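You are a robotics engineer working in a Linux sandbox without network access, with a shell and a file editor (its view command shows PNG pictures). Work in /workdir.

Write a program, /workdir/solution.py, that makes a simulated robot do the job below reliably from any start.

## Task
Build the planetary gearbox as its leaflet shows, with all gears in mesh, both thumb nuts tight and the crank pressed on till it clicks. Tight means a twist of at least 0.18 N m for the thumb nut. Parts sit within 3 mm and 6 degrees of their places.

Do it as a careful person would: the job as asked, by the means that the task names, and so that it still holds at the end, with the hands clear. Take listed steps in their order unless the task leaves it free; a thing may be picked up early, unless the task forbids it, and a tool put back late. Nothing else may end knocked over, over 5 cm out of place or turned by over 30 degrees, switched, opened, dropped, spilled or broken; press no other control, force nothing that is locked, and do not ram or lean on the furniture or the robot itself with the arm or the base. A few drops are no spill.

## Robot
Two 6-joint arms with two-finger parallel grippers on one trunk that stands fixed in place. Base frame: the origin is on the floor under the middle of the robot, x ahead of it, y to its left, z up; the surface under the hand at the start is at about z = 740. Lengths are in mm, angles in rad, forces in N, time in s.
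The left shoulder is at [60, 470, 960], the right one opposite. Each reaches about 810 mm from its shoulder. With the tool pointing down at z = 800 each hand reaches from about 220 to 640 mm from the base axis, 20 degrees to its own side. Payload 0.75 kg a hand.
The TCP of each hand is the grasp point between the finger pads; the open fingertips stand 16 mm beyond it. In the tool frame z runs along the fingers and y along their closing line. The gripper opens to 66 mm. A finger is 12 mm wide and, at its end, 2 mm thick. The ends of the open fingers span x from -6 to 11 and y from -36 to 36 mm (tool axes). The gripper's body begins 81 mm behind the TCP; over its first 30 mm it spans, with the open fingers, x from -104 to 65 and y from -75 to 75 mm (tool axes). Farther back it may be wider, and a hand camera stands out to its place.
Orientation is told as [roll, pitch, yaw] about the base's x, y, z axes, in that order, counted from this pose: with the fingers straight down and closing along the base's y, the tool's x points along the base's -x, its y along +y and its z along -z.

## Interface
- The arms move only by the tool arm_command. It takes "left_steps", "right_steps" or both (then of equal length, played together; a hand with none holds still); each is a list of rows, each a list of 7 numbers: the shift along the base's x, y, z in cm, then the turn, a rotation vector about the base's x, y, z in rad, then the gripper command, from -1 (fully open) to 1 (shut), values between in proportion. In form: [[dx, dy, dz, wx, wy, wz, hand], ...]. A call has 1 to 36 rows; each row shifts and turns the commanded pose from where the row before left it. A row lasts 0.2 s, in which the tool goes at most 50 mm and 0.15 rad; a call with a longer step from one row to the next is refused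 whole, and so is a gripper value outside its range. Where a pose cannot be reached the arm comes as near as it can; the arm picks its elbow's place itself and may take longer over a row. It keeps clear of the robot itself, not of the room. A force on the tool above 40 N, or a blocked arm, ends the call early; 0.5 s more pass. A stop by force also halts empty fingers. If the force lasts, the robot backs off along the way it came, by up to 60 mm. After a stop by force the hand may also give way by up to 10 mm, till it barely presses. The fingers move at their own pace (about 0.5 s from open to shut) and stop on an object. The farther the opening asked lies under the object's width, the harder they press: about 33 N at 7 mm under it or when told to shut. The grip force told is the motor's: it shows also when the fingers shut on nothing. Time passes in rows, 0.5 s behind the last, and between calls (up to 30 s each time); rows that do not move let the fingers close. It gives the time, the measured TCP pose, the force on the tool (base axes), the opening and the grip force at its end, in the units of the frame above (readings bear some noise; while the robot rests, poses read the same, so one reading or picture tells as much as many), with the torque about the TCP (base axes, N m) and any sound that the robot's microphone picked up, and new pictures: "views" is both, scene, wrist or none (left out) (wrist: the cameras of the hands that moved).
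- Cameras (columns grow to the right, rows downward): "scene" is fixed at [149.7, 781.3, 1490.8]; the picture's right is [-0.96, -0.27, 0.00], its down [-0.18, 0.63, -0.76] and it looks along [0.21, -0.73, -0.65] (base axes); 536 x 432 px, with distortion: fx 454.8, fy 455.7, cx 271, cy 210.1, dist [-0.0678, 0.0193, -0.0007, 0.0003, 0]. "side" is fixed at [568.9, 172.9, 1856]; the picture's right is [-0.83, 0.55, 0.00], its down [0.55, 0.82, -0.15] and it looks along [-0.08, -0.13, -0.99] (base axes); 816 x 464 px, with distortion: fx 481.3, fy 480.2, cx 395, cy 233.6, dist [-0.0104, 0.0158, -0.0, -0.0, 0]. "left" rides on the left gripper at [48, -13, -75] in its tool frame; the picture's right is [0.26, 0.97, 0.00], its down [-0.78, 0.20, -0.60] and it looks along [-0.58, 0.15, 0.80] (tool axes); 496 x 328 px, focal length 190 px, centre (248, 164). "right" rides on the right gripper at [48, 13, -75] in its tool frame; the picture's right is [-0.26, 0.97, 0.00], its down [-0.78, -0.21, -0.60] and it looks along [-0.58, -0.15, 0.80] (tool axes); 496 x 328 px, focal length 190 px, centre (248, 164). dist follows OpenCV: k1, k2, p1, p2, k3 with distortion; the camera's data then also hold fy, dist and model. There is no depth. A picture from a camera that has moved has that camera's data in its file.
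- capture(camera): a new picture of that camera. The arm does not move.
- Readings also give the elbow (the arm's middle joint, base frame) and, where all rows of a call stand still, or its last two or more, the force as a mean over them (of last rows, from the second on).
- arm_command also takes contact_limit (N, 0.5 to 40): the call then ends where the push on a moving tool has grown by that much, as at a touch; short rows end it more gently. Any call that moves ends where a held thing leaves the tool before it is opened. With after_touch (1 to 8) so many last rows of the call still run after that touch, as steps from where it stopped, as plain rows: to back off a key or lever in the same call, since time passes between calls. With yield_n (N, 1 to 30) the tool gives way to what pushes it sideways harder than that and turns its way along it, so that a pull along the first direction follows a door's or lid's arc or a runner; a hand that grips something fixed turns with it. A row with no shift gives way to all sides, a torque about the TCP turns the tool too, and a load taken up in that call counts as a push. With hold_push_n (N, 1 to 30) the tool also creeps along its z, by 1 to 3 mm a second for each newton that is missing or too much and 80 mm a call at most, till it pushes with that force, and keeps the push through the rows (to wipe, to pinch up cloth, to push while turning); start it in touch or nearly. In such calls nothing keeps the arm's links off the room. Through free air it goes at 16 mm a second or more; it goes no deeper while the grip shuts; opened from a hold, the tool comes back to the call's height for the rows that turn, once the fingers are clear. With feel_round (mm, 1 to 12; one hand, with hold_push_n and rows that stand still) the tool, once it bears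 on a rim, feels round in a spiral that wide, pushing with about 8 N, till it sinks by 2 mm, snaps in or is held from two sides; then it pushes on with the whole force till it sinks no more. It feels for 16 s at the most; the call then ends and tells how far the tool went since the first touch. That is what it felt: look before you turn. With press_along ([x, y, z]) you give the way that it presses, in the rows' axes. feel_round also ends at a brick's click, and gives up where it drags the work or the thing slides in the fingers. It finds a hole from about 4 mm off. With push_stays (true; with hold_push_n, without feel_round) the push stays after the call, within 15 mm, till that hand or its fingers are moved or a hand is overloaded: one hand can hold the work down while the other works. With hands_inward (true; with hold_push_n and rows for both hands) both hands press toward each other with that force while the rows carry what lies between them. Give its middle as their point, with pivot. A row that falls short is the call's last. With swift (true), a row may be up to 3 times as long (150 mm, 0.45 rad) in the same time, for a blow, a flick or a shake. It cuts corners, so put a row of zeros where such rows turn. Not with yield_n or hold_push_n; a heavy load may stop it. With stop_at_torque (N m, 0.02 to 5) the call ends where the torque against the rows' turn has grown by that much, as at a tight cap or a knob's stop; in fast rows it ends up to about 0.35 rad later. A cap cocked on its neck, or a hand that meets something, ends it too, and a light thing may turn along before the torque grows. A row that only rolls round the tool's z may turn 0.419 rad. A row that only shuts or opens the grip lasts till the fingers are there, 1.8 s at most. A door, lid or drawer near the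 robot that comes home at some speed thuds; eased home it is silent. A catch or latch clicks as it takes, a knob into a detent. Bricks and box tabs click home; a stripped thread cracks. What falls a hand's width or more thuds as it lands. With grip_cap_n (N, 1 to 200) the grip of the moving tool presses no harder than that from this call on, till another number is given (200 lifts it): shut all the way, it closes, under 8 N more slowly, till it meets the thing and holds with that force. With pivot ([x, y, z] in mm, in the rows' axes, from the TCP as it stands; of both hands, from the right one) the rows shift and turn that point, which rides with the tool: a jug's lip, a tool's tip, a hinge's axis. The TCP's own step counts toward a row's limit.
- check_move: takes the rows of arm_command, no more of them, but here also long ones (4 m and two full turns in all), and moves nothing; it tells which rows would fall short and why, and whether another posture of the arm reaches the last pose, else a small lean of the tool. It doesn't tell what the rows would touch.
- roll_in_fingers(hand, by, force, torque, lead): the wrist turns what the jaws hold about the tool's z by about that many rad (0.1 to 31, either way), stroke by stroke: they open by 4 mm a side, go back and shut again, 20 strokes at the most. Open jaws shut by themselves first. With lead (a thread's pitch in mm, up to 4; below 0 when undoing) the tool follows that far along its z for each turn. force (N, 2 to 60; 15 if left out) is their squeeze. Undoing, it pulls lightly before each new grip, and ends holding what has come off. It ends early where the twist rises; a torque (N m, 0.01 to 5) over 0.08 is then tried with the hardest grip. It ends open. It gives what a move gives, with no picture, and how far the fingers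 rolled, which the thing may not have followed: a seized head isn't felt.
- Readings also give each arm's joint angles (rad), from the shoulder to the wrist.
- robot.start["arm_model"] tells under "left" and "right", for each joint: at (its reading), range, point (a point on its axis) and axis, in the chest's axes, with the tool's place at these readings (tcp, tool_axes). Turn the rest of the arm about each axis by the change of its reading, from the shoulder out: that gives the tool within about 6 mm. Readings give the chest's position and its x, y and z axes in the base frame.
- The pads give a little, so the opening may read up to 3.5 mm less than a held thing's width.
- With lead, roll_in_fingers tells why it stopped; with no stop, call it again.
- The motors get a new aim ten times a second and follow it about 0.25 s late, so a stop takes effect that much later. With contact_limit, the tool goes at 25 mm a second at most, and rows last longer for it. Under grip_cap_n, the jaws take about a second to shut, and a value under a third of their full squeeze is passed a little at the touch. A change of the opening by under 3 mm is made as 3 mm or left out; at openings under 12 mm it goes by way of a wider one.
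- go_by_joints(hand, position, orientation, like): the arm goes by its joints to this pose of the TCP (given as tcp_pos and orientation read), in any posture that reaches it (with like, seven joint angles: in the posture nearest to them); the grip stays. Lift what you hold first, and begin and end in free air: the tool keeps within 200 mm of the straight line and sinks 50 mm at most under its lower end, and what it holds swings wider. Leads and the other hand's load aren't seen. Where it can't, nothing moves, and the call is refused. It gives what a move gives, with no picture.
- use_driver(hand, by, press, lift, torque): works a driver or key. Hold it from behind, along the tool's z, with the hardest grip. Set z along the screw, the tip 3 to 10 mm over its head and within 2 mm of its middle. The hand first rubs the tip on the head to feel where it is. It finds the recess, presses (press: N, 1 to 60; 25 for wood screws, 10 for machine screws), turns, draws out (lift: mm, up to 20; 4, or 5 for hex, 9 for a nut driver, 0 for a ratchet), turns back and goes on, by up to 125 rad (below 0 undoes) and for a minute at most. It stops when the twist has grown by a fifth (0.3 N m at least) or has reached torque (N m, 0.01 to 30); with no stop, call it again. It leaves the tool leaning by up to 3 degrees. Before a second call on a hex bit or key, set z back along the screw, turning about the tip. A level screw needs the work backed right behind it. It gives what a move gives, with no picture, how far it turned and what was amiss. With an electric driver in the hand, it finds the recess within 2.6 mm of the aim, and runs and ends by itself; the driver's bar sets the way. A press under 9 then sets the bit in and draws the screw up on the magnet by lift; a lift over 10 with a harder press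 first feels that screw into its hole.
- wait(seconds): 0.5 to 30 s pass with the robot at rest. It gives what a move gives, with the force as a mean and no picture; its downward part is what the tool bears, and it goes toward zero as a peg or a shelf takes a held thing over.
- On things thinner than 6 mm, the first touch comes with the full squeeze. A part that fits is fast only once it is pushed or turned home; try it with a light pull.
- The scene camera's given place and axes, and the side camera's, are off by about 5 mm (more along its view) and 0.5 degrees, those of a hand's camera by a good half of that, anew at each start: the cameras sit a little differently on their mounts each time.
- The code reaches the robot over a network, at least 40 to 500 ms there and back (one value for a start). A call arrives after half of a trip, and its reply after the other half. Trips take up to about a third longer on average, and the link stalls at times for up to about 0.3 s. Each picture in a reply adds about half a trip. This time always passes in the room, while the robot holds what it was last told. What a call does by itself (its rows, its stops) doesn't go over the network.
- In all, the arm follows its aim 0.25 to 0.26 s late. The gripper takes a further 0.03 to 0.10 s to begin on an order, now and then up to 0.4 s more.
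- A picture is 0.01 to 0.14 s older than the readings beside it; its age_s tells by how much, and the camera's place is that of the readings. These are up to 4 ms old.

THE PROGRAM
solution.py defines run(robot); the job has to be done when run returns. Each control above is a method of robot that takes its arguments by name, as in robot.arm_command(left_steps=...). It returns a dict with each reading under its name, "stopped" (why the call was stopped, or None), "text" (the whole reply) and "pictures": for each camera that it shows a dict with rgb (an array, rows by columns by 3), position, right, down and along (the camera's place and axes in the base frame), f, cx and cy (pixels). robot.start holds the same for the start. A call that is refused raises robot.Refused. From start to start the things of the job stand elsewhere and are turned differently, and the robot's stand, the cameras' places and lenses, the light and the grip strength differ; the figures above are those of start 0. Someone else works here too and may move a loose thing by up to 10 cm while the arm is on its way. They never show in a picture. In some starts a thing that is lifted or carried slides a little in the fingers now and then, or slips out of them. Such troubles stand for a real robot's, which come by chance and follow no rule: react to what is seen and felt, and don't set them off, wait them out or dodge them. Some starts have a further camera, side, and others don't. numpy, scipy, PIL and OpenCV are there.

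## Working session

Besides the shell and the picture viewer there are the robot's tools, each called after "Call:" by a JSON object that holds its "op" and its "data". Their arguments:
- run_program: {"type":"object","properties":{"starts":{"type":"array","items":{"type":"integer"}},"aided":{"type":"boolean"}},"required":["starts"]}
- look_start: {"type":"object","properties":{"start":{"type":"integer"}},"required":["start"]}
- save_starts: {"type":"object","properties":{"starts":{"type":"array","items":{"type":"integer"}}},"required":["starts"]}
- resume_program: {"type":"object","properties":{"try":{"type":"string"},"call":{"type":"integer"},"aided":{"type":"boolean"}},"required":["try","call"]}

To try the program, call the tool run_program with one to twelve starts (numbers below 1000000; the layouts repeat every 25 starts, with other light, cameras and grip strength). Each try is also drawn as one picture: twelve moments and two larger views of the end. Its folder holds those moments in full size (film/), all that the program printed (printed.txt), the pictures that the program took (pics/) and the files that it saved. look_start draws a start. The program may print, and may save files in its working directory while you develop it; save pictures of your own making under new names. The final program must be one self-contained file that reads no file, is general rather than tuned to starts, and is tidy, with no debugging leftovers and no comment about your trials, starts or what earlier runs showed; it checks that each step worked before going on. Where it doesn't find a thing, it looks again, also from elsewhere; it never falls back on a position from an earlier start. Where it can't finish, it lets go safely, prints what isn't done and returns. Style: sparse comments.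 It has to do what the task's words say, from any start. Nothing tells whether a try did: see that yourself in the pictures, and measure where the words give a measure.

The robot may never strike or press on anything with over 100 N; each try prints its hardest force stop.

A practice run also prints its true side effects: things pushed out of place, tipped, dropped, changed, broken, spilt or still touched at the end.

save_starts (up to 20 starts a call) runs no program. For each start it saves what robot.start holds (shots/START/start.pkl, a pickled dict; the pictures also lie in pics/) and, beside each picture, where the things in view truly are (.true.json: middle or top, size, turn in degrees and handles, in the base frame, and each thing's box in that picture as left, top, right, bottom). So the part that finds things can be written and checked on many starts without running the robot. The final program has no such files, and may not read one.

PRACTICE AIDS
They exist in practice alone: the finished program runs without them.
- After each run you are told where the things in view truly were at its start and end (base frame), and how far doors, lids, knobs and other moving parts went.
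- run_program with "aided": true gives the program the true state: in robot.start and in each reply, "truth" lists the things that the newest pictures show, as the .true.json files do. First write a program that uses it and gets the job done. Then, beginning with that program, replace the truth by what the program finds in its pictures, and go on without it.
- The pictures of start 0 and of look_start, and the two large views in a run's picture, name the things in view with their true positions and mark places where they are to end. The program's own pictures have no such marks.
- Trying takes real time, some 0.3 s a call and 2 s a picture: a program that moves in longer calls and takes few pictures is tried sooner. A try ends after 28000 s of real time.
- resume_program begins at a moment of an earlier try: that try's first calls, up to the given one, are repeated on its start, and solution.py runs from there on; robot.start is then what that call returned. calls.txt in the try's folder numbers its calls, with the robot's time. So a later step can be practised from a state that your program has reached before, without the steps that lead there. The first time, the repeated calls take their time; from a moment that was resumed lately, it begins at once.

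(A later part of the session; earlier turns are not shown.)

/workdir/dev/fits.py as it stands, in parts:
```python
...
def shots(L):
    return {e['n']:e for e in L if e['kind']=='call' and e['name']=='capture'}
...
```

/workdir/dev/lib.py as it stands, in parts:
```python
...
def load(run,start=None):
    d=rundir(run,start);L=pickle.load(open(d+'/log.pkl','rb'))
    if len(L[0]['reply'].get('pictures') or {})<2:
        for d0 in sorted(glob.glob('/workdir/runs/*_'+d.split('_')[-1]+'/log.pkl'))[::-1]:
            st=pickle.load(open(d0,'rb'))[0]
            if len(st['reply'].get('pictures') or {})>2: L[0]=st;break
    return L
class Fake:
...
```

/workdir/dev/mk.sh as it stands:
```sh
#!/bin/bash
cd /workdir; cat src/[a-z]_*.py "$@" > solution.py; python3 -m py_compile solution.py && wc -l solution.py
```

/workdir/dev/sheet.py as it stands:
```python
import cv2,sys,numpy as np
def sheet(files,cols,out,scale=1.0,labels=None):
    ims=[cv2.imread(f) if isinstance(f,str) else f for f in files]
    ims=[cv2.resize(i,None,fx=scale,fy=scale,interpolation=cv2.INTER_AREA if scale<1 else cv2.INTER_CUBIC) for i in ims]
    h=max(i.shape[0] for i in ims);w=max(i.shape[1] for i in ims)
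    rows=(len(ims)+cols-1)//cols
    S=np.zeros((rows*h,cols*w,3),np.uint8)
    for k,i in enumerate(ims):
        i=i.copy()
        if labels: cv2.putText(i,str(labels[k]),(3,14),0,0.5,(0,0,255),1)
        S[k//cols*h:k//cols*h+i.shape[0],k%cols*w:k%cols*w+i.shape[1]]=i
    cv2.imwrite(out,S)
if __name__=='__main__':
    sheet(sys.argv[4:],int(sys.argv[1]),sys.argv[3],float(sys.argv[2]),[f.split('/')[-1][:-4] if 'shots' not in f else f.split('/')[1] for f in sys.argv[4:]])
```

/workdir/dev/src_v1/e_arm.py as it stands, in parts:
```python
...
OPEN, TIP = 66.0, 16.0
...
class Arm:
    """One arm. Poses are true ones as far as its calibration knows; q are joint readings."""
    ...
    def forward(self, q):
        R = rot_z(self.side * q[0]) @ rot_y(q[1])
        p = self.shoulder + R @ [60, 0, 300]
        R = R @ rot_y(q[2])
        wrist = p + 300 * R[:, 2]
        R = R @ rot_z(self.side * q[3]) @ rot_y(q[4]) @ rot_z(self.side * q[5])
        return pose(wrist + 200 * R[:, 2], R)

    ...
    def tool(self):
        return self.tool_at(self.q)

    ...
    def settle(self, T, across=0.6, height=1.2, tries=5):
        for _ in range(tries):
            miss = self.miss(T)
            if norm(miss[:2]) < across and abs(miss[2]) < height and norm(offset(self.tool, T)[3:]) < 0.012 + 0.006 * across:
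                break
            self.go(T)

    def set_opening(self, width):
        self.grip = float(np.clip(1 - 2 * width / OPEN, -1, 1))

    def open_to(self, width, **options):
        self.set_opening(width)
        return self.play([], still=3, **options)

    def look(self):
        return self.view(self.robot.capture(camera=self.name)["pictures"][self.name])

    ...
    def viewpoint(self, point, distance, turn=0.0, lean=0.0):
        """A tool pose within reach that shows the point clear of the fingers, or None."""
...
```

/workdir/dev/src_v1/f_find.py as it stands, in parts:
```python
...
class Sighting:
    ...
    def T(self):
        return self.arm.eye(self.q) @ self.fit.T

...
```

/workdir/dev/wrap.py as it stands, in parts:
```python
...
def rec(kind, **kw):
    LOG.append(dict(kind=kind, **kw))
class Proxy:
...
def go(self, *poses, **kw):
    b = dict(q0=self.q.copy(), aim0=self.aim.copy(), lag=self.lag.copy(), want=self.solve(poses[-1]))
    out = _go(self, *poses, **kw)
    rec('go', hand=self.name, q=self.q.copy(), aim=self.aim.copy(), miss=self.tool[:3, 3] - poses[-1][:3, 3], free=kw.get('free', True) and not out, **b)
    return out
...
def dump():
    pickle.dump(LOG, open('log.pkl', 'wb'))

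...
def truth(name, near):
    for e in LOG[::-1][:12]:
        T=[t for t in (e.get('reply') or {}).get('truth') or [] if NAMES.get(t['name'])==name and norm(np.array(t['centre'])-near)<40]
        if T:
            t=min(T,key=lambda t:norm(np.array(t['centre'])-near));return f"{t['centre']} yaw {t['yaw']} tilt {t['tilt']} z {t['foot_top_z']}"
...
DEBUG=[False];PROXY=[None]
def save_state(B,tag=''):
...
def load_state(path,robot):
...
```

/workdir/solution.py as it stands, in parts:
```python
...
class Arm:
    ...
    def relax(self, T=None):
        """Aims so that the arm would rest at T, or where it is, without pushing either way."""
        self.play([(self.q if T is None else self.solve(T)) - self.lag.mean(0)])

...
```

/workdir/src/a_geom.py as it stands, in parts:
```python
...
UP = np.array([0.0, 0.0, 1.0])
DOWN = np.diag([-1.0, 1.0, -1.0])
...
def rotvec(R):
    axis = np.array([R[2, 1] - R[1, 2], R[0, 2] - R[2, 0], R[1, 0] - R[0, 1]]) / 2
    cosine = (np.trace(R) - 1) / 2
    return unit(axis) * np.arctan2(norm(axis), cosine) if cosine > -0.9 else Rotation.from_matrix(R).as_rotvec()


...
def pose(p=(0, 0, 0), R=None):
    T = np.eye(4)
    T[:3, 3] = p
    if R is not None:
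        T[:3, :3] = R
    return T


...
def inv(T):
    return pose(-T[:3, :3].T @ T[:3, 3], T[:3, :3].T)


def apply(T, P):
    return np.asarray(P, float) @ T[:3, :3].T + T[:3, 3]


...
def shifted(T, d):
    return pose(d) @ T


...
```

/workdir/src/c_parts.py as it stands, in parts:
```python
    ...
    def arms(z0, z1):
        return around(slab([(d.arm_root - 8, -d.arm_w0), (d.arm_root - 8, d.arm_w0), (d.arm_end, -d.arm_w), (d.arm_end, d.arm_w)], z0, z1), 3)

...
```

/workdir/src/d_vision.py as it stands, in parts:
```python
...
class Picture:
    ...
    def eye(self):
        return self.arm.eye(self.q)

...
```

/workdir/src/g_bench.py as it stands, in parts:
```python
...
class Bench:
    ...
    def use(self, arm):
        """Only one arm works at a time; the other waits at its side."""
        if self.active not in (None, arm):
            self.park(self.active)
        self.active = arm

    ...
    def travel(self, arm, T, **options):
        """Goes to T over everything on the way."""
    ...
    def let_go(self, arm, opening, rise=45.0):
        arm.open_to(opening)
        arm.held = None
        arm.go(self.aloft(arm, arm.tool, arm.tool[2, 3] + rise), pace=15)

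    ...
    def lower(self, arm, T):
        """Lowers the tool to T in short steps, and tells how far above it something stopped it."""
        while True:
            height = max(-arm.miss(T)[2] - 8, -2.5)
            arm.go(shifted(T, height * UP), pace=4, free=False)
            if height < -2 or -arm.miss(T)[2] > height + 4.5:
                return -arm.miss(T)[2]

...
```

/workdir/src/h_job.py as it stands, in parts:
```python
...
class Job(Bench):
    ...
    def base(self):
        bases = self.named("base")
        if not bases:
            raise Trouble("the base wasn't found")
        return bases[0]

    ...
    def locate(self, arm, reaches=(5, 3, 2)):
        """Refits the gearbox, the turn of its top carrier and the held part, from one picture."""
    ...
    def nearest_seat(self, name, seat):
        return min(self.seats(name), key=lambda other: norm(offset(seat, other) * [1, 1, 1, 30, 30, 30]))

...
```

View /workdir/runs/024_start13/film.png

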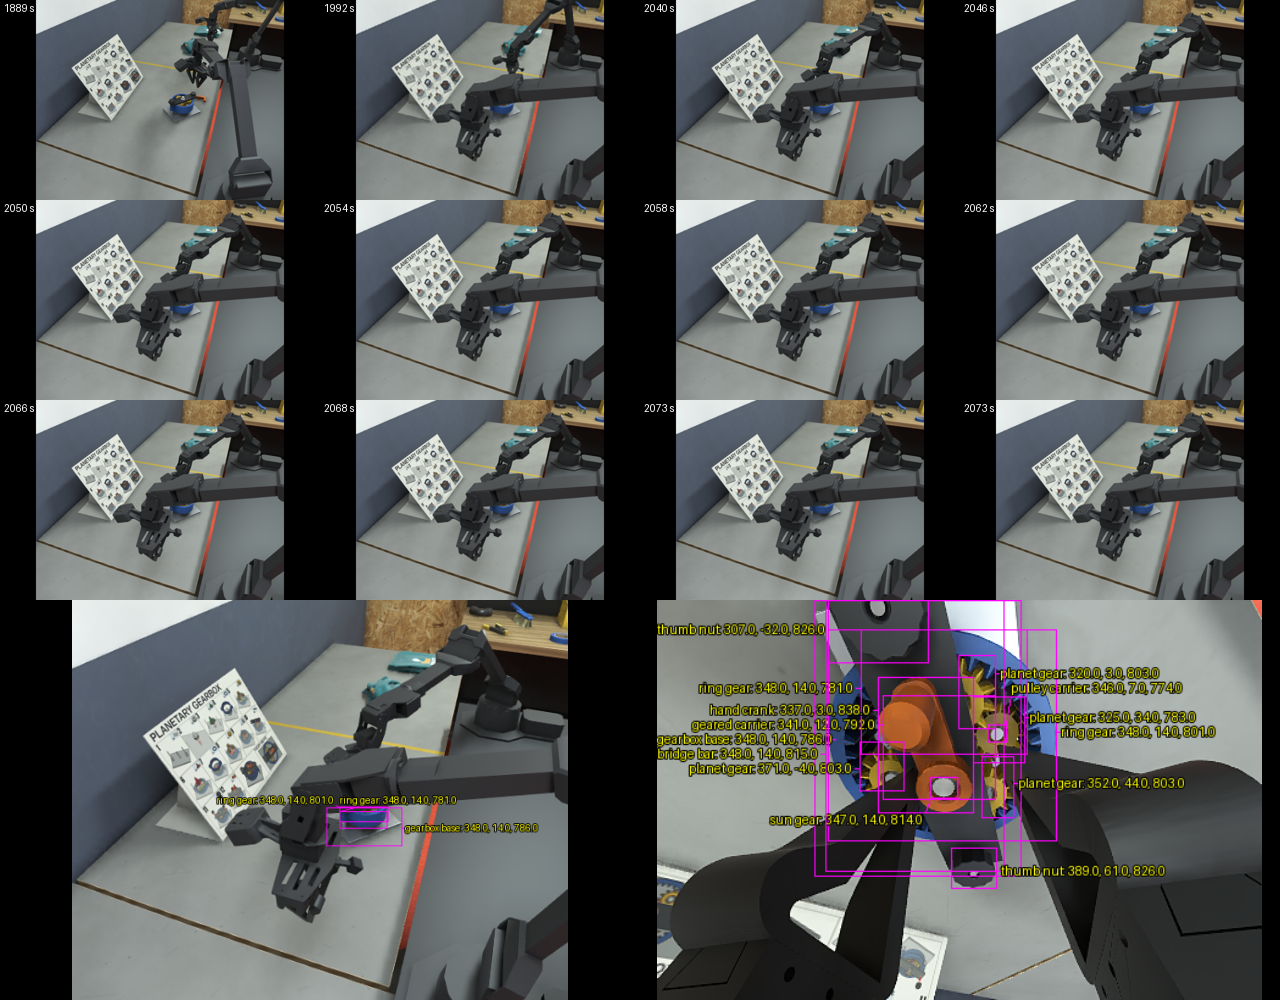

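```bash
cd /workdir && python3 - <<'E'
import pickle
L=pickle.load(open('runs/024_start13/log.pkl','rb'))
for e in L:
    if e.get('kind')=='call' and e['name']=='arm_command' and 1082<=e['n']<=1089: r=e['reply'];print(e['n'],r['right_tcp_pos'],r['right_ft_force'],r['stopped'])
print([e for e in L if e.get('kind')=='call' and e['n']==1101][0]['reply']['text'].split('right_tcp')[1][-520:])
E
cat > dev/t7.py <<'E'
def info(r): return [l for l in r['text'].split('\n') if not l.startswith(('left','right','chest','t:'))]
def tr(B,name,near):
    B.robot.capture(camera='right');return truth(name,near)
def run(robot):
    robot=PROXY[0]=Proxy(robot);rec('start',reply=robot.start)
    try:
        B=load_state('/workdir/runs/023_start13/state1074.pkl',robot);DEBUG[0]=True;robot.n=1074
        a=next(a for a in B.arms if a.held);part=a.held
        seat=B.nearest_seat('crank',inv(B.base.T)@a.tool@a.carried)
        for k in range(2):
            B.locate(a);a.settle(shifted(B.base.T@seat,16*UP)@inv(a.carried),0.4,1.5)
        def st(tag):
            print(tag,robot.n,(inv(B.base.T)@a.tool@a.carried)[:3,3].round(1),a.force,tr(B,'crank',part.middle)[20:],info(a.reply))
        for h in (10,8,6,4,2,0,-2,-4,-7,-10,-7,-2,3,8,13):
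            a.go(shifted(B.base.T@seat,h*UP)@inv(a.carried),pace=3,free=False);st(h)
    finally: dump()
E
dev/mk.sh dev/wrap.py dev/t7.py
```

```text
1082 [348.2, 16.4, 857.7] [5.8, 9.3, -1.1] None
1084 [347.3, 15.8, 851.4] [0.3, 0.5, 0.9] None
1085 [348.3, 16.1, 844.8] [1.6, 1.4, 2.4] None
1086 [349.3, 16.7, 840.2] [1.2, 0.3, 5.4] None
1089 [349.6, 16.7, 840.1] [-0.4, -0.7, 7.4] None
_pos: [351.4, 18.6, 837.1]
right_orientation: [0.077, -0.037, 0.84]
right_ft_force: [-6.2, -13.8, 31.2]
right_mean force: [-6.28, -12.62, 29.47]
right_ft_torque: [-0.68, 0.08, 0.04]
right_gripper_width: 23.0
right_finger_force: 31.5
right_joint angles: [1.009, 0.871, 0.0, 0.941, 0.072, 1.283, 0.148]
right_elbow: [202.9, -242.9, 1107.9]
right joints allow a turn about the tool's z of: [2.793, -3.142]
chest position: [-0.5, -0.4, 960.0]
chest axes: [[1.0, 0.0, 0.0006], [0.0, 1.0, 0.0004], [-0.0006, -0.0004, 1.0]]
1619 solution.py
```

Call:
{"op": "resume_program", "data": {"try": "023_start13", "call": 1074, "aided": true}}

```text
start 13: the program ran to its end; ended at 2072 s after 38 calls; force stops 0; side effects: gb crank is still touched; picture: runs/025_start13/film.png
truly, at the start (base frame, mm): gearbox base middle [413.0, 14.0, 786.0], turned 82.0 degrees; thrust bearing middle [542.0, -314.0, 744.0], turned 108.0 degrees; pulley carrier middle [587.0, -77.0, 755.0], turned -160.0 degrees; geared carrier middle [647.0, -373.0, 756.0], turned 57.0 degrees; ring gear middle [533.0, 231.0, 750.0], turned -115.0 degrees; ring gear middle [356.0, 192.0, 750.0], turned -10.0 degrees; planet gear middle [572.0, -260.0, 747.0], turned 17.0 degrees; planet gear middle [406.0, -216.0, 747.0], turned -60.0 degrees; planet gear middle [380.0, -352.0, 747.0], turned 99.0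 degrees; planet gear middle [338.0, -183.0, 747.0], turned -160.0 degrees; planet gear middle [473.0, -159.0, 747.0], turned -129.0 degrees; planet gear middle [313.0, -265.0, 747.0], turned -156.0 degrees; sun gear middle [586.0, -189.0, 758.0], turned 72.0 degrees; bridge bar middle [307.0, 22.0, 744.0], turned -86.0 degrees; thumb nut middle [612.0, 24.0, 747.0], turned 153.0 degrees; thumb nut middle [347.0, 371.0, 747.0], turned -120.0 degrees
truly, at the end (base frame, mm): gearbox base middle [348.0, 14.0, 786.0], turned 48.0 degrees; pulley carrier middle [346.0, 7.0, 774.0], turned -101.0 degrees; geared carrier middle [341.0, 11.0, 792.0], turned -158.0 degrees; ring gear middle [347.0, 14.0, 781.0], turned -131.0 degrees; ring gear middle [347.0, 14.0, 801.0], turned 49.0 degrees; planet gear middle [351.0, 43.0, 803.0], turned 56.0 degrees; planet gear middle [320.0, 3.0, 803.0], turned 85.0 degrees; planet gear middle [342.0, -15.0, 783.0], turned -118.0 degrees; planet gear middle [371.0, -4.0, 803.0], turned 147.0 degrees; planet gear middle [325.0, 34.0, 783.0], turned 123.0 degrees; sun gear middle [347.0, 13.0, 814.0], turned -177.0 degrees; bridge bar middle [347.0, 14.0, 815.0], turned -131.0 degrees; thumb nut middle [306.0, -33.0, 826.0], turned 119.0 degrees; thumb nut middle [389.0, 60.0, 826.0], turned 156.0 degrees; hand crank middle [337.0, 2.0, 852.0], turned -132.0 degrees; gearbox leaflet middle [748.0, -4.0, 873.0], turned -88.0 degrees
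10 1083 [-1.3 -0.6 91.8] [0.7 1.4 1.4] yaw -132.0 tilt 1 z [832.0, 864.0] []
8 1085 [-0.4 -0.3 90.7] [1.2 0.8 2. ] yaw -132.0 tilt 1 z [831.0, 863.0] []
6 1087 [-0.2 -0.3 88.6] [-0.6 -1.4  2.3] yaw -132.0 tilt 1 z [829.0, 861.0] []
4 1089 [ 0.  -0.5 86.4] [ 0.2 -0.7  1.2] yaw -132.0 tilt 1 z [827.0, 859.0] []
2 1091 [-0.1 -0.5 86.1] [-0.8 -0.9 -0.1] yaw -132.0 tilt 1 z [827.0, 859.0] []
0 1093 [-0.1 -0.4 81.8] [-1.7 -1.3  1.3] yaw -132.0 tilt 1 z [822.0, 855.0] []
-2 1095 [ 0.7 -0.2 81.5] [5.7 9.  0.6] yaw -132.0 tilt 0 z [822.0, 854.0] []
-4 1097 [ 0.7 -0.2 81.3] [ 0.4 -0.8  6.2] yaw -132.0 tilt 0 z [822.0, 854.0] []
-7 1099 [ 1.3 -0.2 81.2] [ 1.1  0.1 10. ] yaw -132.0 tilt 0 z [822.0, 854.0] []
-10 1101 [ 1.6 -0.3 81.1] [ 2.1  2.3 13.6] yaw -132.0 tilt 0 z [822.0, 854.0] []
-7 1103 [ 1.5 -0.4 81.2] [-1.5 -2.6  7.9] yaw -132.0 tilt 0 z [822.0, 854.0] []
-2 1105 [ 0.4 -0.3 81.6] [-4.1 -7.8  0.6] yaw -132.0 tilt 1 z [822.0, 855.0] []
3 1107 [-0.2  0.3 86.9] [ 0.7  0.4 -2.6] yaw -132.0 tilt 1 z [827.0, 860.0] []
8 1109 [-0.3  0.1 87.6] [ 4.9  6.9 -1.4] yaw -132.0 tilt 1 z [828.0, 861.0] []
13 1111 [ 0.  -0.9 94.9] [ 2.5  3.4 -2.7] yaw -132.0 tilt 1 z [835.0, 868.0] []
```

```bash
cd /workdir && ls runs | head -30; ls runs/001*/pics | head -30; ls runs/002*/pics | wc -l; ls runs/00[1-4]*/ ; cat dev/t1.py | head -20
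```

```text
003_start0
004_start0
005_start25
006_start25
007_start25
008_start25
009_start0
009_start1
009_start2
009_start3
010_start1
011_start1
012_start1
013_start1
014_start13
015_start13
016_start13
017_start13
018_start13
019_start13
020_start13
021_start13
022_start13
023_start13
024_start13
025_start13
0
runs/003_start0/:
calls.txt
film
film.png
log.pkl
pics
printed.txt
solution.py

runs/004_start0/:
calls.txt
film
film.png
log.pkl
pics
printed.txt
solution.py
def run(robot):
    robot=Proxy(robot);rec('start',reply=robot.start)
    arms=[Arm(robot,h) for h in('left','right')]
    park=lambda a: pose([300,-450*a.side,950],DOWN)
    for a in arms:
        a.find_mount([robot.start['pictures'][a.name]]);a.go(park(a))
    for a in arms:
        for k,(y,xs) in enumerate(((400,(290,390,490,590,700)),(130,(700,590,490,390,290)))):
            for i,x in enumerate(xs):
                p=np.array([x,-a.side*y-30,TABLE])
                T=a.viewpoint(p,250,turn=a.side*(0.26+(0.35 if i%2 else -0.1)),lean=max(0,(x-480)*0.002))
                if T is None: print('none',p);continue
                a.go(T);a.look()
        a.go(park(a))
    dump()ls: cannot access 'runs/001*/pics': No such file or directory
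ls: cannot access 'runs/002*/pics': No such file or directory
```

```bash
cd /workdir && cat > dev/t7.py <<'E'
def run(robot):
    robot=PROXY[0]=Proxy(robot);rec('start',reply=robot.start)
    try:
        B=load_state('/workdir/runs/022_start13/state1003.pkl',robot);DEBUG[0]=True;robot.n=1003
        a=B.arms[1];B.use(a);a.set_opening(66)
        for p,d,turn,lean in (([348,14,828],105,0,0),([348,14,828],105,0.3,0.7)):
            T=a.viewpoint(np.array(p,float),d,turn,lean);B.travel(a,T);a.look()
        for p in ([700,-150,790],[705,-50,790],[745,-150,860]):
            T=a.viewpoint(np.array(p,float),150,0.26,0.95);print(T is None)
            if T is not None: B.travel(a,T);a.look()
    finally: dump()
E
dev/mk.sh dev/wrap.py dev/t7.py
```

```text
1614 solution.py
```

Call:
{"op": "resume_program", "data": {"try": "022_start13", "call": 1003}}

```text
start 13: the program crashed; ended at 1900 s after 3 calls; force stops 0; side effects: none; picture: runs/026_start13/film.png
truly, at the start (base frame, mm): gearbox base middle [413.0, 14.0, 786.0], turned 82.0 degrees; thrust bearing middle [542.0, -314.0, 744.0], turned 108.0 degrees; pulley carrier middle [587.0, -77.0, 755.0], turned -160.0 degrees; geared carrier middle [647.0, -373.0, 756.0], turned 57.0 degrees; ring gear middle [533.0, 231.0, 750.0], turned -115.0 degrees; ring gear middle [356.0, 192.0, 750.0], turned -10.0 degrees; planet gear middle [572.0, -260.0, 747.0], turned 17.0 degrees; planet gear middle [406.0, -216.0, 747.0], turned -60.0 degrees; planet gear middle [380.0, -352.0, 747.0], turned 99.0 degrees; planet gear middle [338.0, -183.0, 747.0], turned -160.0 degrees; planet gear middle [473.0, -159.0, 747.0], turned -129.0 degrees; planet gear middle [313.0, -265.0, 747.0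], turned -156.0 degrees; sun gear middle [586.0, -189.0, 758.0], turned 72.0 degrees; bridge bar middle [307.0, 22.0, 744.0], turned -86.0 degrees; thumb nut middle [612.0, 24.0, 747.0], turned 153.0 degrees; thumb nut middle [347.0, 371.0, 747.0], turned -120.0 degrees
truly, at the end (base frame, mm): gearbox base middle [348.0, 14.0, 786.0], turned 48.0 degrees; pulley carrier middle [346.0, 7.0, 774.0], turned -101.0 degrees; geared carrier middle [341.0, 11.0, 792.0], turned -158.0 degrees; ring gear middle [347.0, 13.0, 781.0], turned -131.0 degrees; ring gear middle [347.0, 14.0, 801.0], turned 49.0 degrees; planet gear middle [351.0, 43.0, 803.0], turned 56.0 degrees; planet gear middle [376.0, 24.0, 783.0], turned 92.0 degrees; planet gear middle [320.0, 3.0, 803.0], turned 85.0 degrees; planet gear middle [342.0, -16.0, 783.0], turned -118.0 degrees; planet gear middle [371.0, -4.0, 803.0], turned 147.0 degrees; planet gear middle [325.0, 34.0, 783.0], turned 123.0 degrees; sun gear middle [347.0, 14.0, 814.0], turned -176.0 degrees; bridge bar middle [347.0, 14.0, 815.0], turned -131.0 degrees; thumb nut middle [306.0, -33.0, 826.0], turned 119.0 degrees; thumb nut middle [389.0, 60.0, 826.0], turned 156.0 degrees; hand crank middle [272.0, -108.0, 750.0], turned -166.0 degrees
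Traceback (most recent call last):
  File "solution.py", line 1610, in run
    T=a.viewpoint(np.array(p,float),d,turn,lean);B.travel(a,T);a.look()
                                                 ~~~~~~~~^^^^^
  File "solution.py", line 1033, in travel
    a, b = arm.tool[:3, 3], T[:3, 3]
                            ~^^^^^^^
TypeError: 'NoneType' object is not subscriptable
```

```bash
cd /workdir && cat > dev/t7.py <<'E'
def run(robot):
    robot=PROXY[0]=Proxy(robot);rec('start',reply=robot.start)
    try:
        B=load_state('/workdir/runs/022_start13/state1003.pkl',robot);DEBUG[0]=True;robot.n=1003
        a=B.arms[1];B.use(a);a.set_opening(66)
        for p,d,turn,lean in (([348,14,828],110,0,0),([348,14,828],105,0.8,0.3),([700,-150,790],150,0.26,0.8),([705,-50,790],150,0.26,0.8),([745,-150,860],150,0.26,0.8)):
            T=a.viewpoint(np.array(p,float),d,turn,lean);print(T is None)
            if T is not None: B.travel(a,T);a.look()
    finally: dump()
E
dev/mk.sh dev/wrap.py dev/t7.py
```

```text
1612 solution.py
```

Call:
{"op": "resume_program", "data": {"try": "022_start13", "call": 1003}}

```text
start 13: the program ran to its end; ended at 1939 s after 13 calls; force stops 0; side effects: none; picture: runs/027_start13/film.png
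truly, at the start (base frame, mm): gearbox base middle [413.0, 14.0, 786.0], turned 82.0 degrees; thrust bearing middle [542.0, -314.0, 744.0], turned 108.0 degrees; pulley carrier middle [587.0, -77.0, 755.0], turned -160.0 degrees; geared carrier middle [647.0, -373.0, 756.0], turned 57.0 degrees; ring gear middle [533.0, 231.0, 750.0], turned -115.0 degrees; ring gear middle [356.0, 192.0, 750.0], turned -10.0 degrees; planet gear middle [572.0, -260.0, 747.0], turned 17.0 degrees; planet gear middle [406.0, -216.0, 747.0], turned -60.0 degrees; planet gear middle [380.0, -352.0, 747.0], turned 99.0 degrees; planet gear middle [338.0, -183.0, 747.0], turned -160.0 degrees; planet gear middle [473.0, -159.0, 747.0], turned -129.0 degrees; planet gear middle [313.0, -265.0, 747.0], turned -156.0 degrees; sun gear middle [586.0, -189.0, 758.0], turned 72.0 degrees; bridge bar middle [307.0, 22.0, 744.0], turned -86.0 degrees; thumb nut middle [612.0, 24.0, 747.0], turned 153.0 degrees; thumb nut middle [347.0, 371.0, 747.0], turned -120.0 degrees
truly, at the end (base frame, mm): gearbox base middle [348.0, 14.0, 786.0], turned 48.0 degrees; pulley carrier middle [346.0, 7.0, 774.0], turned -101.0 degrees; geared carrier middle [341.0, 11.0, 792.0], turned -158.0 degrees; ring gear middle [347.0, 13.0, 781.0], turned -131.0 degrees; ring gear middle [347.0, 14.0, 801.0], turned 49.0 degrees; planet gear middle [351.0, 43.0, 803.0], turned 56.0 degrees; planet gear middle [376.0, 24.0, 783.0], turned 92.0 degrees; planet gear middle [320.0, 3.0, 803.0], turned 85.0 degrees; planet gear middle [342.0, -16.0, 783.0], turned -118.0 degrees; planet gear middle [371.0, -4.0, 803.0], turned 147.0 degrees; planet gear middle [325.0, 34.0, 783.0], turned 123.0 degrees; sun gear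 middle [347.0, 14.0, 814.0], turned -176.0 degrees; bridge bar middle [347.0, 14.0, 815.0], turned -131.0 degrees; thumb nut middle [306.0, -33.0, 826.0], turned 119.0 degrees; thumb nut middle [389.0, 60.0, 826.0], turned 156.0 degrees; hand crank middle [272.0, -108.0, 750.0], turned -166.0 degrees
False
False
False
False
False
```

```bash
cd /workdir && python3 - <<'E'
exec(open('/workdir/dev/fits.py').read().split("if __name__")[0])
L=load(27)
S=shots(L)
ims=[]
for k,(n,e) in enumerate(S.items()):
    im=e['reply']['pictures']['right']['rgb'][:,:,::-1]
    ims.append(cv2.resize(im[25:125,198:298],None,fx=4,fy=4,interpolation=cv2.INTER_CUBIC) if k<2 else cv2.resize(im[:200,148:348],None,fx=2,fy=2,interpolation=cv2.INTER_CUBIC))
sheet(ims,3,'/workdir/dev/v/a.png')
E
```

```text
(no output)
```

View /workdir/dev/v/a.png

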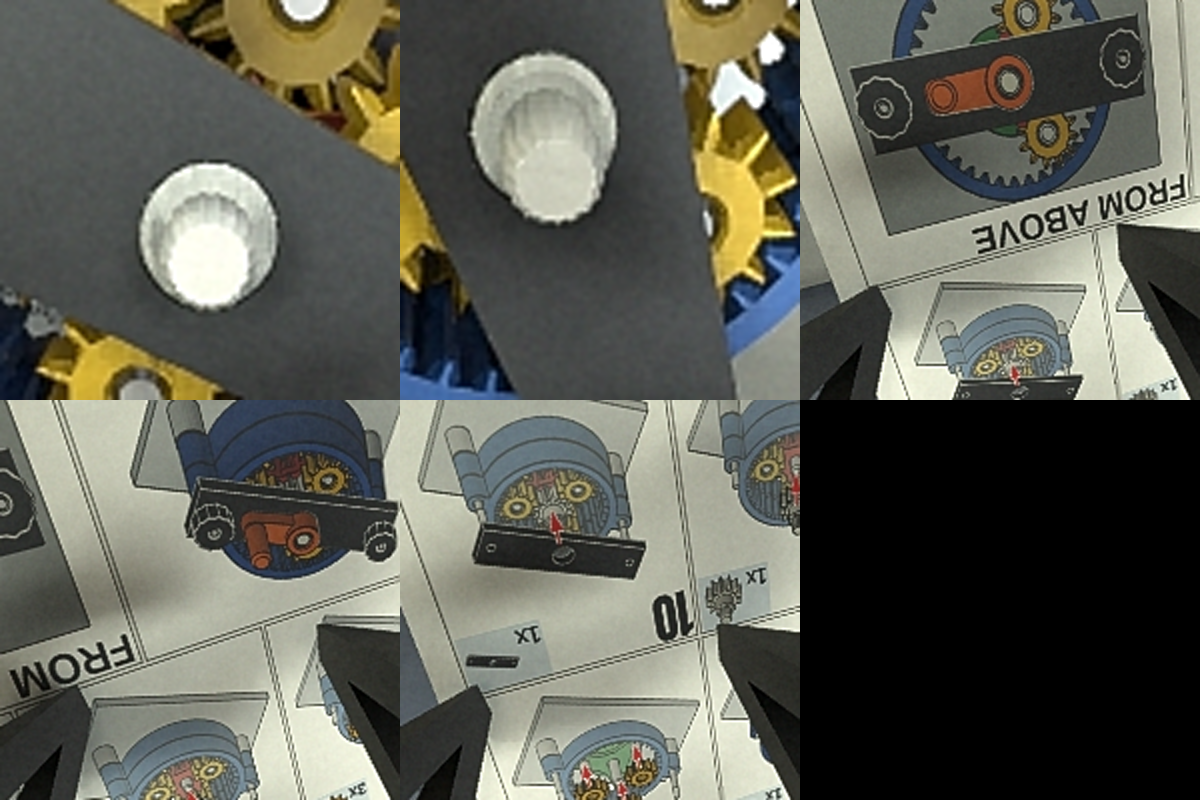

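```bash
cd /workdir && cat > dev/t7.py <<'E'
def info(r): return [l for l in r['text'].split('\n') if not l.startswith(('left','right','chest','t:'))]
def tr(B,name,near):
    B.robot.capture(camera='right');return truth(name,near)
def run(robot):
    robot=PROXY[0]=Proxy(robot);rec('start',reply=robot.start)
    try:
        B=load_state('/workdir/runs/023_start13/state1074.pkl',robot);DEBUG[0]=True;robot.n=1074
        a=next(a for a in B.arms if a.held);part=a.held
        seat=B.nearest_seat('crank',inv(B.base.T)@a.tool@a.carried)
        for k in range(2):
            B.locate(a);a.settle(shifted(B.base.T@seat,16*UP)@inv(a.carried),0.4,1.5)
        def st(tag):
            print(tag,robot.n,(inv(B.base.T)@a.tool@a.carried)[:3,3].round(1),a.force,tr(B,'crank',part.middle)[20:],info(a.reply))
        for h in (8,2,-4,-10,-16,-22,-28,-34,-40,-20,-5,3,8,13):
            a.go(shifted(B.base.T@seat,h*UP)@inv(a.carried),pace=3,free=False);st(h)
    finally: dump()
E
dev/mk.sh dev/wrap.py dev/t7.py
```

```text
1619 solution.py
```

Call:
{"op": "resume_program", "data": {"try": "023_start13", "call": 1074, "aided": true}}

```text
start 13: the program ran to its end; ended at 2084 s after 38 calls; force stops 0; side effects: gb crank is still touched; picture: runs/028_start13/film.png
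truly, at the start (base frame, mm): gearbox base middle [413.0, 14.0, 786.0], turned 82.0 degrees; thrust bearing middle [542.0, -314.0, 744.0], turned 108.0 degrees; pulley carrier middle [587.0, -77.0, 755.0], turned -160.0 degrees; geared carrier middle [647.0, -373.0, 756.0], turned 57.0 degrees; ring gear middle [533.0, 231.0, 750.0], turned -115.0 degrees; ring gear middle [356.0, 192.0, 750.0], turned -10.0 degrees; planet gear middle [572.0, -260.0, 747.0], turned 17.0 degrees; planet gear middle [406.0, -216.0, 747.0], turned -60.0 degrees; planet gear middle [380.0, -352.0, 747.0], turned 99.0 degrees; planet gear middle [338.0, -183.0, 747.0], turned -160.0 degrees; planet gear middle [473.0, -159.0, 747.0], turned -129.0 degrees; planet gear middle [313.0, -265.0, 747.0], turned -156.0 degrees; sun gear middle [586.0, -189.0, 758.0], turned 72.0 degrees; bridge bar middle [307.0, 22.0, 744.0], turned -86.0 degrees; thumb nut middle [612.0, 24.0, 747.0], turned 153.0 degrees; thumb nut middle [347.0, 371.0, 747.0], turned -120.0 degrees
truly, at the end (base frame, mm): gearbox base middle [347.0, 14.0, 786.0], turned 48.0 degrees; pulley carrier middle [346.0, 7.0, 774.0], turned -101.0 degrees; geared carrier middle [341.0, 11.0, 792.0], turned -158.0 degrees; ring gear middle [347.0, 14.0, 781.0], turned -131.0 degrees; ring gear middle [347.0, 14.0, 801.0], turned 49.0 degrees; planet gear middle [351.0, 43.0, 803.0], turned 56.0 degrees; planet gear middle [320.0, 3.0, 803.0], turned 85.0 degrees; planet gear middle [341.0, -15.0, 783.0], turned -118.0 degrees; planet gear middle [371.0, -4.0, 803.0], turned 146.0 degrees; planet gear middle [325.0, 34.0, 783.0], turned 123.0 degrees; sun gear middle [347.0, 14.0, 814.0], turned -177.0 degrees; bridge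 bar middle [347.0, 14.0, 815.0], turned -131.0 degrees; thumb nut middle [306.0, -32.0, 826.0], turned 119.0 degrees; thumb nut middle [389.0, 60.0, 826.0], turned 156.0 degrees; hand crank middle [335.0, 2.0, 854.0], turned -132.0 degrees; gearbox leaflet middle [748.0, -4.0, 873.0], turned -88.0 degrees
8 1085 [ 0.3 -0.4 89. ] [-2.2 -4.7  0.6] yaw -132.0 tilt 1 z [829.0, 861.0] []
2 1087 [ 1.2  0.2 87.1] [ 4.4  7.8 -1.1] yaw -132.0 tilt 1 z [827.0, 859.0] []
-4 1089 [ 1.6 -0.1 81.5] [3.8 3.6 9.8] yaw -132.0 tilt 1 z [822.0, 854.0] []
-10 1091 [ 2.  -0.1 81.4] [ 1.8  1.2 13.5] yaw -132.0 tilt 1 z [822.0, 854.0] []
-16 1093 [ 2.3 -0.  81.2] [-0.9 -5.3 16.9] yaw -132.0 tilt 0 z [822.0, 854.0] []
-22 1095 [ 2.8 -0.3 80.6] [-2.  -5.7 21.4] yaw -132.0 tilt 1 z [821.0, 854.0] []
-28 1097 [ 4.  -0.3 78.7] [-2.7 -9.  25.1] yaw -132.0 tilt 1 z [821.0, 854.0] []
-34 1099 [ 4.3 -0.3 78.5] [ -5.2 -11.1  31.4] yaw -132.0 tilt 1 z [822.0, 854.0] []
-40 1101 [ 4.6 -0.2 78.4] [ -6.9 -14.   36.3] yaw -132.0 tilt 1 z [822.0, 854.0] []
-20 1103 [ 4.1 -0.2 78.8] [ 0.6 -3.1 16.7] yaw -132.0 tilt 1 z [822.0, 854.0] []
-5 1105 [ 3.   0.2 79.3] [-1.6 -4.5  1.4] yaw -132.0 tilt 2 z [822.0, 855.0] []
3 1107 [ 0.8  0.2 83.9] [ 1.7  1.6 -4.6] yaw -132.0 tilt 2 z [826.0, 860.0] []
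8 1109 [ 0.4  1.  89.7] [ 6.5  9.3 -2.3] yaw -132.0 tilt 2 z [832.0, 866.0] []
13 1111 [-0.1  1.1 94.8] [ 0.6  2.6 -3.4] yaw -132.0 tilt 2 z [837.0, 871.0] []
```

```bash
cd /workdir && cat > dev/t7.py <<'E'
def info(r): return [l for l in r['text'].split('\n') if not l.startswith(('left','right','chest','t:'))]
def tr(B,name,near):
    B.robot.capture(camera='right');return truth(name,near)
def run(robot):
    robot=PROXY[0]=Proxy(robot);rec('start',reply=robot.start)
    try:
        B=load_state('/workdir/runs/023_start13/state1074.pkl',robot);DEBUG[0]=True;robot.n=1074
        a=next(a for a in B.arms if a.held);part=a.held
        seat=B.nearest_seat('crank',inv(B.base.T)@a.tool@a.carried)
        for k in range(2):
            B.locate(a);a.settle(shifted(B.base.T@seat,16*UP)@inv(a.carried),0.4,1.5)
        def st(tag):
            print(tag,robot.n,apply(inv(B.base.T)@a.tool,[2.6,0,TIP]).round(1),a.force,a.width,tr(B,'crank',part.middle)[20:],info(a.reply))
        B.lower(a,B.base.T@seat@inv(a.carried));a.relax();st('low');part.seat=seat
        B.let_go(a,38,15);a.open_to(17)
        def target(h): return B.base.T@seat@pose([0,0,11.5+h],DOWN)@pose([-2.6,0,-TIP])
        for k in range(2): B.locate(a);a.settle(target(4),0.5,1.5)
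        st('over');save_state(B)
        for h in (-2,-8,-16,-24,-30,-35,-40,-20,-5,5):
            a.go(target(h),pace=3,free=False);st(h)
        a.open_to(38);a.go(target(-8));a.settle(target(-8));a.open_to(0);st('grip')
        for h in (-4,0,4,8):
            a.go(target(h),pace=3,free=False);st(h)
    finally: dump()
E
dev/mk.sh dev/wrap.py dev/t7.py
```

```text
1627 solution.py
```

Call:
{"op": "resume_program", "data": {"try": "023_start13", "call": 1074, "aided": true}}

```text
start 13: the program ran to its end; ended at 2127 s after 66 calls; force stops 1, the hardest at 41 N; side effects: gb crank is still touched; picture: runs/029_start13/film.png
truly, at the start (base frame, mm): gearbox base middle [413.0, 14.0, 786.0], turned 82.0 degrees; thrust bearing middle [542.0, -314.0, 744.0], turned 108.0 degrees; pulley carrier middle [587.0, -77.0, 755.0], turned -160.0 degrees; geared carrier middle [647.0, -373.0, 756.0], turned 57.0 degrees; ring gear middle [533.0, 231.0, 750.0], turned -115.0 degrees; ring gear middle [356.0, 192.0, 750.0], turned -10.0 degrees; planet gear middle [572.0, -260.0, 747.0], turned 17.0 degrees; planet gear middle [406.0, -216.0, 747.0], turned -60.0 degrees; planet gear middle [380.0, -352.0, 747.0], turned 99.0 degrees; planet gear middle [338.0, -183.0, 747.0], turned -160.0 degrees; planet gear middle [473.0, -159.0, 747.0], turned -129.0 degrees; planet gear middle [313.0, -265.0, 747.0], turned -156.0 degrees; sun gear middle [586.0, -189.0, 758.0], turned 72.0 degrees; bridge bar middle [307.0, 22.0, 744.0], turned -86.0 degrees; thumb nut middle [612.0, 24.0, 747.0], turned 153.0 degrees; thumb nut middle [347.0, 371.0, 747.0], turned -120.0 degrees
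truly, at the end (base frame, mm): gearbox base middle [346.0, 11.0, 789.0], turned 48.0 degrees; pulley carrier middle [345.0, 4.0, 777.0], turned -101.0 degrees; geared carrier middle [340.0, 8.0, 796.0], turned -158.0 degrees; ring gear middle [346.0, 10.0, 784.0], turned -132.0 degrees; ring gear middle [346.0, 11.0, 804.0], turned 48.0 degrees; planet gear middle [350.0, 40.0, 806.0], turned 57.0 degrees; planet gear middle [374.0, 20.0, 786.0], turned 92.0 degrees; planet gear middle [319.0, 0.0, 806.0], turned 85.0 degrees; planet gear middle [340.0, -19.0, 787.0], turned -118.0 degrees; planet gear middle [369.0, -7.0, 806.0], turned 146.0 degrees; planet gear middle [323.0, 30.0, 786.0], turned 123.0 degrees; sun gear middle [346.0, 11.0, 818.0], turned -177.0 degrees; bridge bar middle [346.0, 11.0, 818.0], turned -132.0 degrees; thumb nut middle [305.0, -35.0, 830.0], turned 119.0 degrees; thumb nut middle [387.0, 57.0, 829.0], turned 156.0 degrees; hand crank middle [336.0, 0.0, 842.0], turned -133.0 degrees
low 1090 [ 0.7 -0.3 81.7] [-1.5 -2.4 -0.2] 23.0 yaw -132.0 tilt 0 z [822.0, 854.0] []
over 1104 [-0.1 -0.3 97.2] [ 6.2  9.8 -0.9] 17.0 yaw -132.0 tilt 0 z [822.0, 854.0] []
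-2 1106 [ 1.2 -0.9 94. ] [3.3 3.7 9.2] 16.7 yaw -132.0 tilt 1 z [822.0, 854.0] []
-8 1108 [ 1.6 -0.9 93.9] [ 0.2 -2.7 11.5] 16.7 yaw -132.0 tilt 1 z [822.0, 854.0] []
-16 1110 [ 1.9 -1.  93.7] [ -6.4 -11.3  17.1] 16.7 yaw -132.0 tilt 1 z [821.0, 854.0] []
-24 1112 [ 2.3 -1.  93.5] [ -5.2 -10.3  23.3] 16.7 yaw -132.0 tilt 1 z [821.0, 854.0] []
-30 1114 [ 4.3 -0.9 92.7] [-11.7 -22.4  25.3] 16.7 yaw -132.0 tilt 2 z [820.0, 854.0] ['heard: snap']
-35 1116 [ 4.5 -0.8 92.7] [-12.9 -22.8  29.5] 16.7 yaw -132.0 tilt 1 z [820.0, 854.0] []
-40 1118 [ 4.3 -0.9 93.3] [1.2 0.8 3.4] 16.7 yaw -131.0 tilt 1 z [821.0, 853.0] ['stops so far: 1, the hardest at 41 N', 'stopped in row 16 (right hand): the force on the tool passed its limit at 41 N (the readings are from after the stop); the commanded pose is now the measured one']
-20 1120 [ 6.5 -0.7 92.7] [-4.7 -9.8 17.7] 17.0 yaw -132.0 tilt 1 z [821.0, 853.0] ['stops so far: 1, the hardest at 41 N']
-5 1122 [ 4.7 -0.3 93. ] [-1.4 -3.1  5.8] 17.0 yaw -132.0 tilt 1 z [820.0, 853.0] ['stops so far: 1, the hardest at 41 N']
5 1124 [ 1.  -0.3 96.5] [ 3.4  5.2 -2.9] 17.0 yaw -132.0 tilt 0 z [821.0, 853.0] ['stops so far: 1, the hardest at 41 N']
grip 1131 [-0.4 -0.1 85.9] [-1.1 -0.6  0.5] 23.0 yaw -132.0 tilt 0 z [821.0, 853.0] ['stops so far: 1, the hardest at 41 N']
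-4 1133 [-0.   0.2 87.2] [ 0.9  0.2 -6.8] 23.0 yaw -132.0 tilt 0 z [822.0, 854.0] ['stops so far: 1, the hardest at 41 N']
0 1135 [-1.3 -0.1 87.2] [ 1.8  3.4 -7.8] 23.0 yaw -132.0 tilt 0 z [822.0, 854.0] ['stops so far: 1, the hardest at 41 N']
4 1137 [-3.3 -0.5 90.1] [-3.4 -5.1 -9.9] 23.0 yaw -132.0 tilt 1 z [825.0, 857.0] ['stops so far: 1, the hardest at 41 N']
8 1139 [-4.  -0.8 90.4] [ -0.1   0.2 -10.1] 23.0 yaw -133.0 tilt 1 z [825.0, 858.0] ['stops so far: 1, the hardest at 41 N']
```

```bash
cd /workdir && cat > dev/stiff.py <<'E'
exec(open('/workdir/dev/lib.py').read())
def jac(a,q):
    T=a.forward(q);J=np.zeros((6,6))
    for j in range(6):
        U=a.forward(q+1e-5*np.eye(6)[j]);J[:3,j]=(U[:3,3]-T[:3,3])/1e-2;J[3:,j]=rotvec(U[:3,:3]@T[:3,:3].T)/1e-5
    return J
for runs,hand in (([(28,),(25,)],'right'),([(15,)],'left'),([(13,)],'right'),([(14,)],'right'),([(14,)],'left')):
    X=[];Y=[];Q=[]
    for r in runs:
        L=load(*r);a=Arm(Fake(L[0]['reply']),hand);last=None
        for e in L:
            if e['kind']=='call' and e['name']=='arm_command':
                last=e['reply']
                if last['stopped']: break
            if e['kind']=='go' and e['hand']==hand:
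                w=np.r_[last[hand+'_ft_force'],last[hand+'_ft_torque']]
                X.append(e['q']-e['aim']);Y.append(jac(a,e['q']).T@w);Q.append(e['q'])
    X,Y=np.array(X),np.array(Y)
    if len(X)<5: continue
    out=[]
    for j in range(6):
        p=np.polyfit(X[:,j],Y[:,j],1);out.append(f"K {p[0]:.1f} off {-p[1]/p[0]*1e3:.1f} sd {np.std(X[:,j])*1e3:.1f}>{np.std(Y[:,j]-np.polyval(p,X[:,j]))/abs(p[0])*1e3:.1f}")
    print(runs,hand,len(X),' | '.join(out))
E
timeout 300 python3 dev/stiff.py
```

```text
[(28,), (25,)] right 43 K 34.7 off 3.2 sd 5.0>9.0 | K 184.3 off 29.9 sd 21.4>14.0 | K 151.9 off 19.0 sd 9.8>10.1 | K 5.7 off 19.2 sd 2.4>22.6 | K 61.8 off 5.0 sd 12.4>18.2 | K 7.4 off -4.4 sd 5.7>4.8
[(15,)] left 69 K 40.6 off 2.9 sd 5.8>6.7 | K 33.5 off 20.6 sd 17.4>30.3 | K 109.8 off 4.7 sd 8.8>11.2 | K -15.3 off -2.8 sd 2.5>8.6 | K -2.6 off -125.3 sd 5.8>530.9 | K 8.0 off 2.9 sd 6.6>5.5
[(13,)] right 5 K 7.5 off 4.4 sd 4.5>14.4 | K 25.7 off 13.8 sd 13.2>23.3 | K 214.2 off 8.5 sd 4.6>1.9 | K 9.4 off -0.1 sd 2.1>3.7 | K -213.9 off 2.1 sd 2.6>2.1 | K -0.0 off 992.3 sd 2.1>665.1
[(14,)] right 58 K 24.5 off 0.3 sd 4.9>9.9 | K 25.8 off 19.9 sd 13.9>25.4 | K 92.6 off 4.6 sd 8.5>12.0 | K -0.5 off 36.8 sd 7.6>249.6 | K 8.3 off 5.4 sd 5.8>123.8 | K 3.3 off 3.9 sd 7.2>16.2
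[(14,)] left 35 K 19.1 off 0.2 sd 6.3>12.5 | K 35.1 off 16.4 sd 11.8>19.3 | K 103.2 off 2.6 sd 7.9>9.6 | K 26.1 off -6.0 sd 2.5>5.3 | K 15.1 off -2.3 sd 5.9>57.0 | K 4.9 off 3.8 sd 7.1>8.7
```

```bash
cd /workdir && cat > /tmp/s.py <<'E'
exec(open('/workdir/dev/stiff.py').read().split('for runs')[0])
np.set_printoptions(precision=1,suppress=True,linewidth=200)
L=load(28);hand='right';a=Arm(Fake(L[0]['reply']),hand)
for e in L:
    if e['kind']=='call' and e['name']=='arm_command': last=e['reply']
    if e['kind']=='go':
        w=np.r_[last[hand+'_ft_force'],last[hand+'_ft_torque']]
        print((e['q']-e['aim'])*1e3,(jac(a,e['q']).T@w).round(2),w[:3],w[3:]*10)
print(e['q'] if 'q' in e else '', last['right_joint angles'])
E
timeout 300 python3 /tmp/s.py | tail -18
```

```text
[ 1.4 38.8 16.7  2.  -2.7 -5.6] [-0.2 -0.1 -2.1 -0.1 -2.1 -0. ] [ 5.4  8.4 -1.8] [ 0.7 -0.8  0.1]
[ -8.8   9.6  36.7   2.5  -7.8 -12.3] [-0.1  1.4  2.1 -0.2  1.3 -0. ] [-3.1 -5.8 -1.4] [ 0.2 -0.5  0.4]
[ -8.9  10.9  28.1   5.7  -2.4 -12.1] [-0.2  0.6  2.2 -0.1  1.8 -0.1] [-4.4 -8.4  0.5] [ 1.  -0.4  0.8]
[-8.7 19.2  4.5  4.4  8.5 -5.1] [-0.2  0.2  1.1 -0.2  1.  -0.1] [-2.2 -4.7  0.6] [-0.1 -0.5  1. ]
[-4.2 39.6  4.   4.5  8.9  0.1] [ 0.1 -0.3 -1.9  0.  -1.7  0. ] [ 4.4  7.8 -1.1] [-1.4 -0.1 -0.3]
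[ -9.6  15.4  -3.9   7.   15.8 -12.8] [-0.8 -5.8 -4.  -0.3 -0.8 -0. ] [3.8 3.6 9.8] [-3.4  0.5  0.5]
[ -9.8   5.8  -5.5   5.3  23.  -13.5] [-0.5 -7.6 -4.2 -0.1 -0.2 -0. ] [ 1.8  1.2 13.5] [-3.3  0.4  0.5]
[ -9.6  -4.3  -6.2   6.7  29.6 -12.3] [-1.  -8.5 -3.3 -0.3  1.3 -0. ] [-0.9 -5.3 16.9] [-4.3  1.6  0.6]
[ -9.7 -17.2   0.3   3.5  28.2 -12.1] [ -0.6 -11.   -4.4  -0.1   1.4  -0.1] [-2.  -5.7 21.4] [-4.2  1.5  0.7]
[-10.5 -24.   -1.    2.6  30.   -6.5] [ -1.2 -12.6  -4.6  -0.4   2.1  -0.1] [-2.7 -9.  25.1] [-5.6  0.8  0.7]
[ -9.8 -32.5  -4.7   2.2  40.5 -11.5] [ -0.6 -15.7  -5.4  -0.1   2.8  -0.1] [ -5.2 -11.1  31.4] [-7.1  2.1  0.8]
[ -9.8 -44.8  -1.3   0.5  44.3  -5.7] [ -0.7 -17.9  -5.9  -0.2   3.5  -0. ] [ -6.9 -14.   36.3] [-8.7  2.   0.5]
[-10.4 -13.8   6.7   2.5  11.2 -12.9] [-1.1 -8.9 -4.1 -0.4  0.6 -0.1] [ 0.6 -3.1 16.7] [-3.6 -0.1  1.2]
[-9.5 15.  13.4  4.7 -0.1 -8.6] [-0.5 -0.3  0.8 -0.2  0.9 -0. ] [-1.6 -4.5  1.4] [ 0.2 -0.6  0.4]
[-9.2 44.7  8.5  6.  -1.2 -3.9] [-0.5  2.2  0.6 -0.2 -0.6  0.1] [ 1.7  1.6 -4.6] [ 1.2 -1.3 -1.1]
[-7.4 40.9 13.   7.6 -3.4 -9.1] [-0.4 -0.1 -2.4 -0.1 -2.4 -0.1] [ 6.5  9.3 -2.3] [1.3 0.1 0.6]
[ 2.9 38.5 29.5  8.5 -5.5  3.9] [ 0.4  1.6  0.3  0.2 -0.5  0.1] [ 0.6  2.6 -3.4] [ 0.5  0.1 -0.5]
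 [1.014, 0.855, 0.0, 0.916, 0.07, 1.344, 0.154]
```

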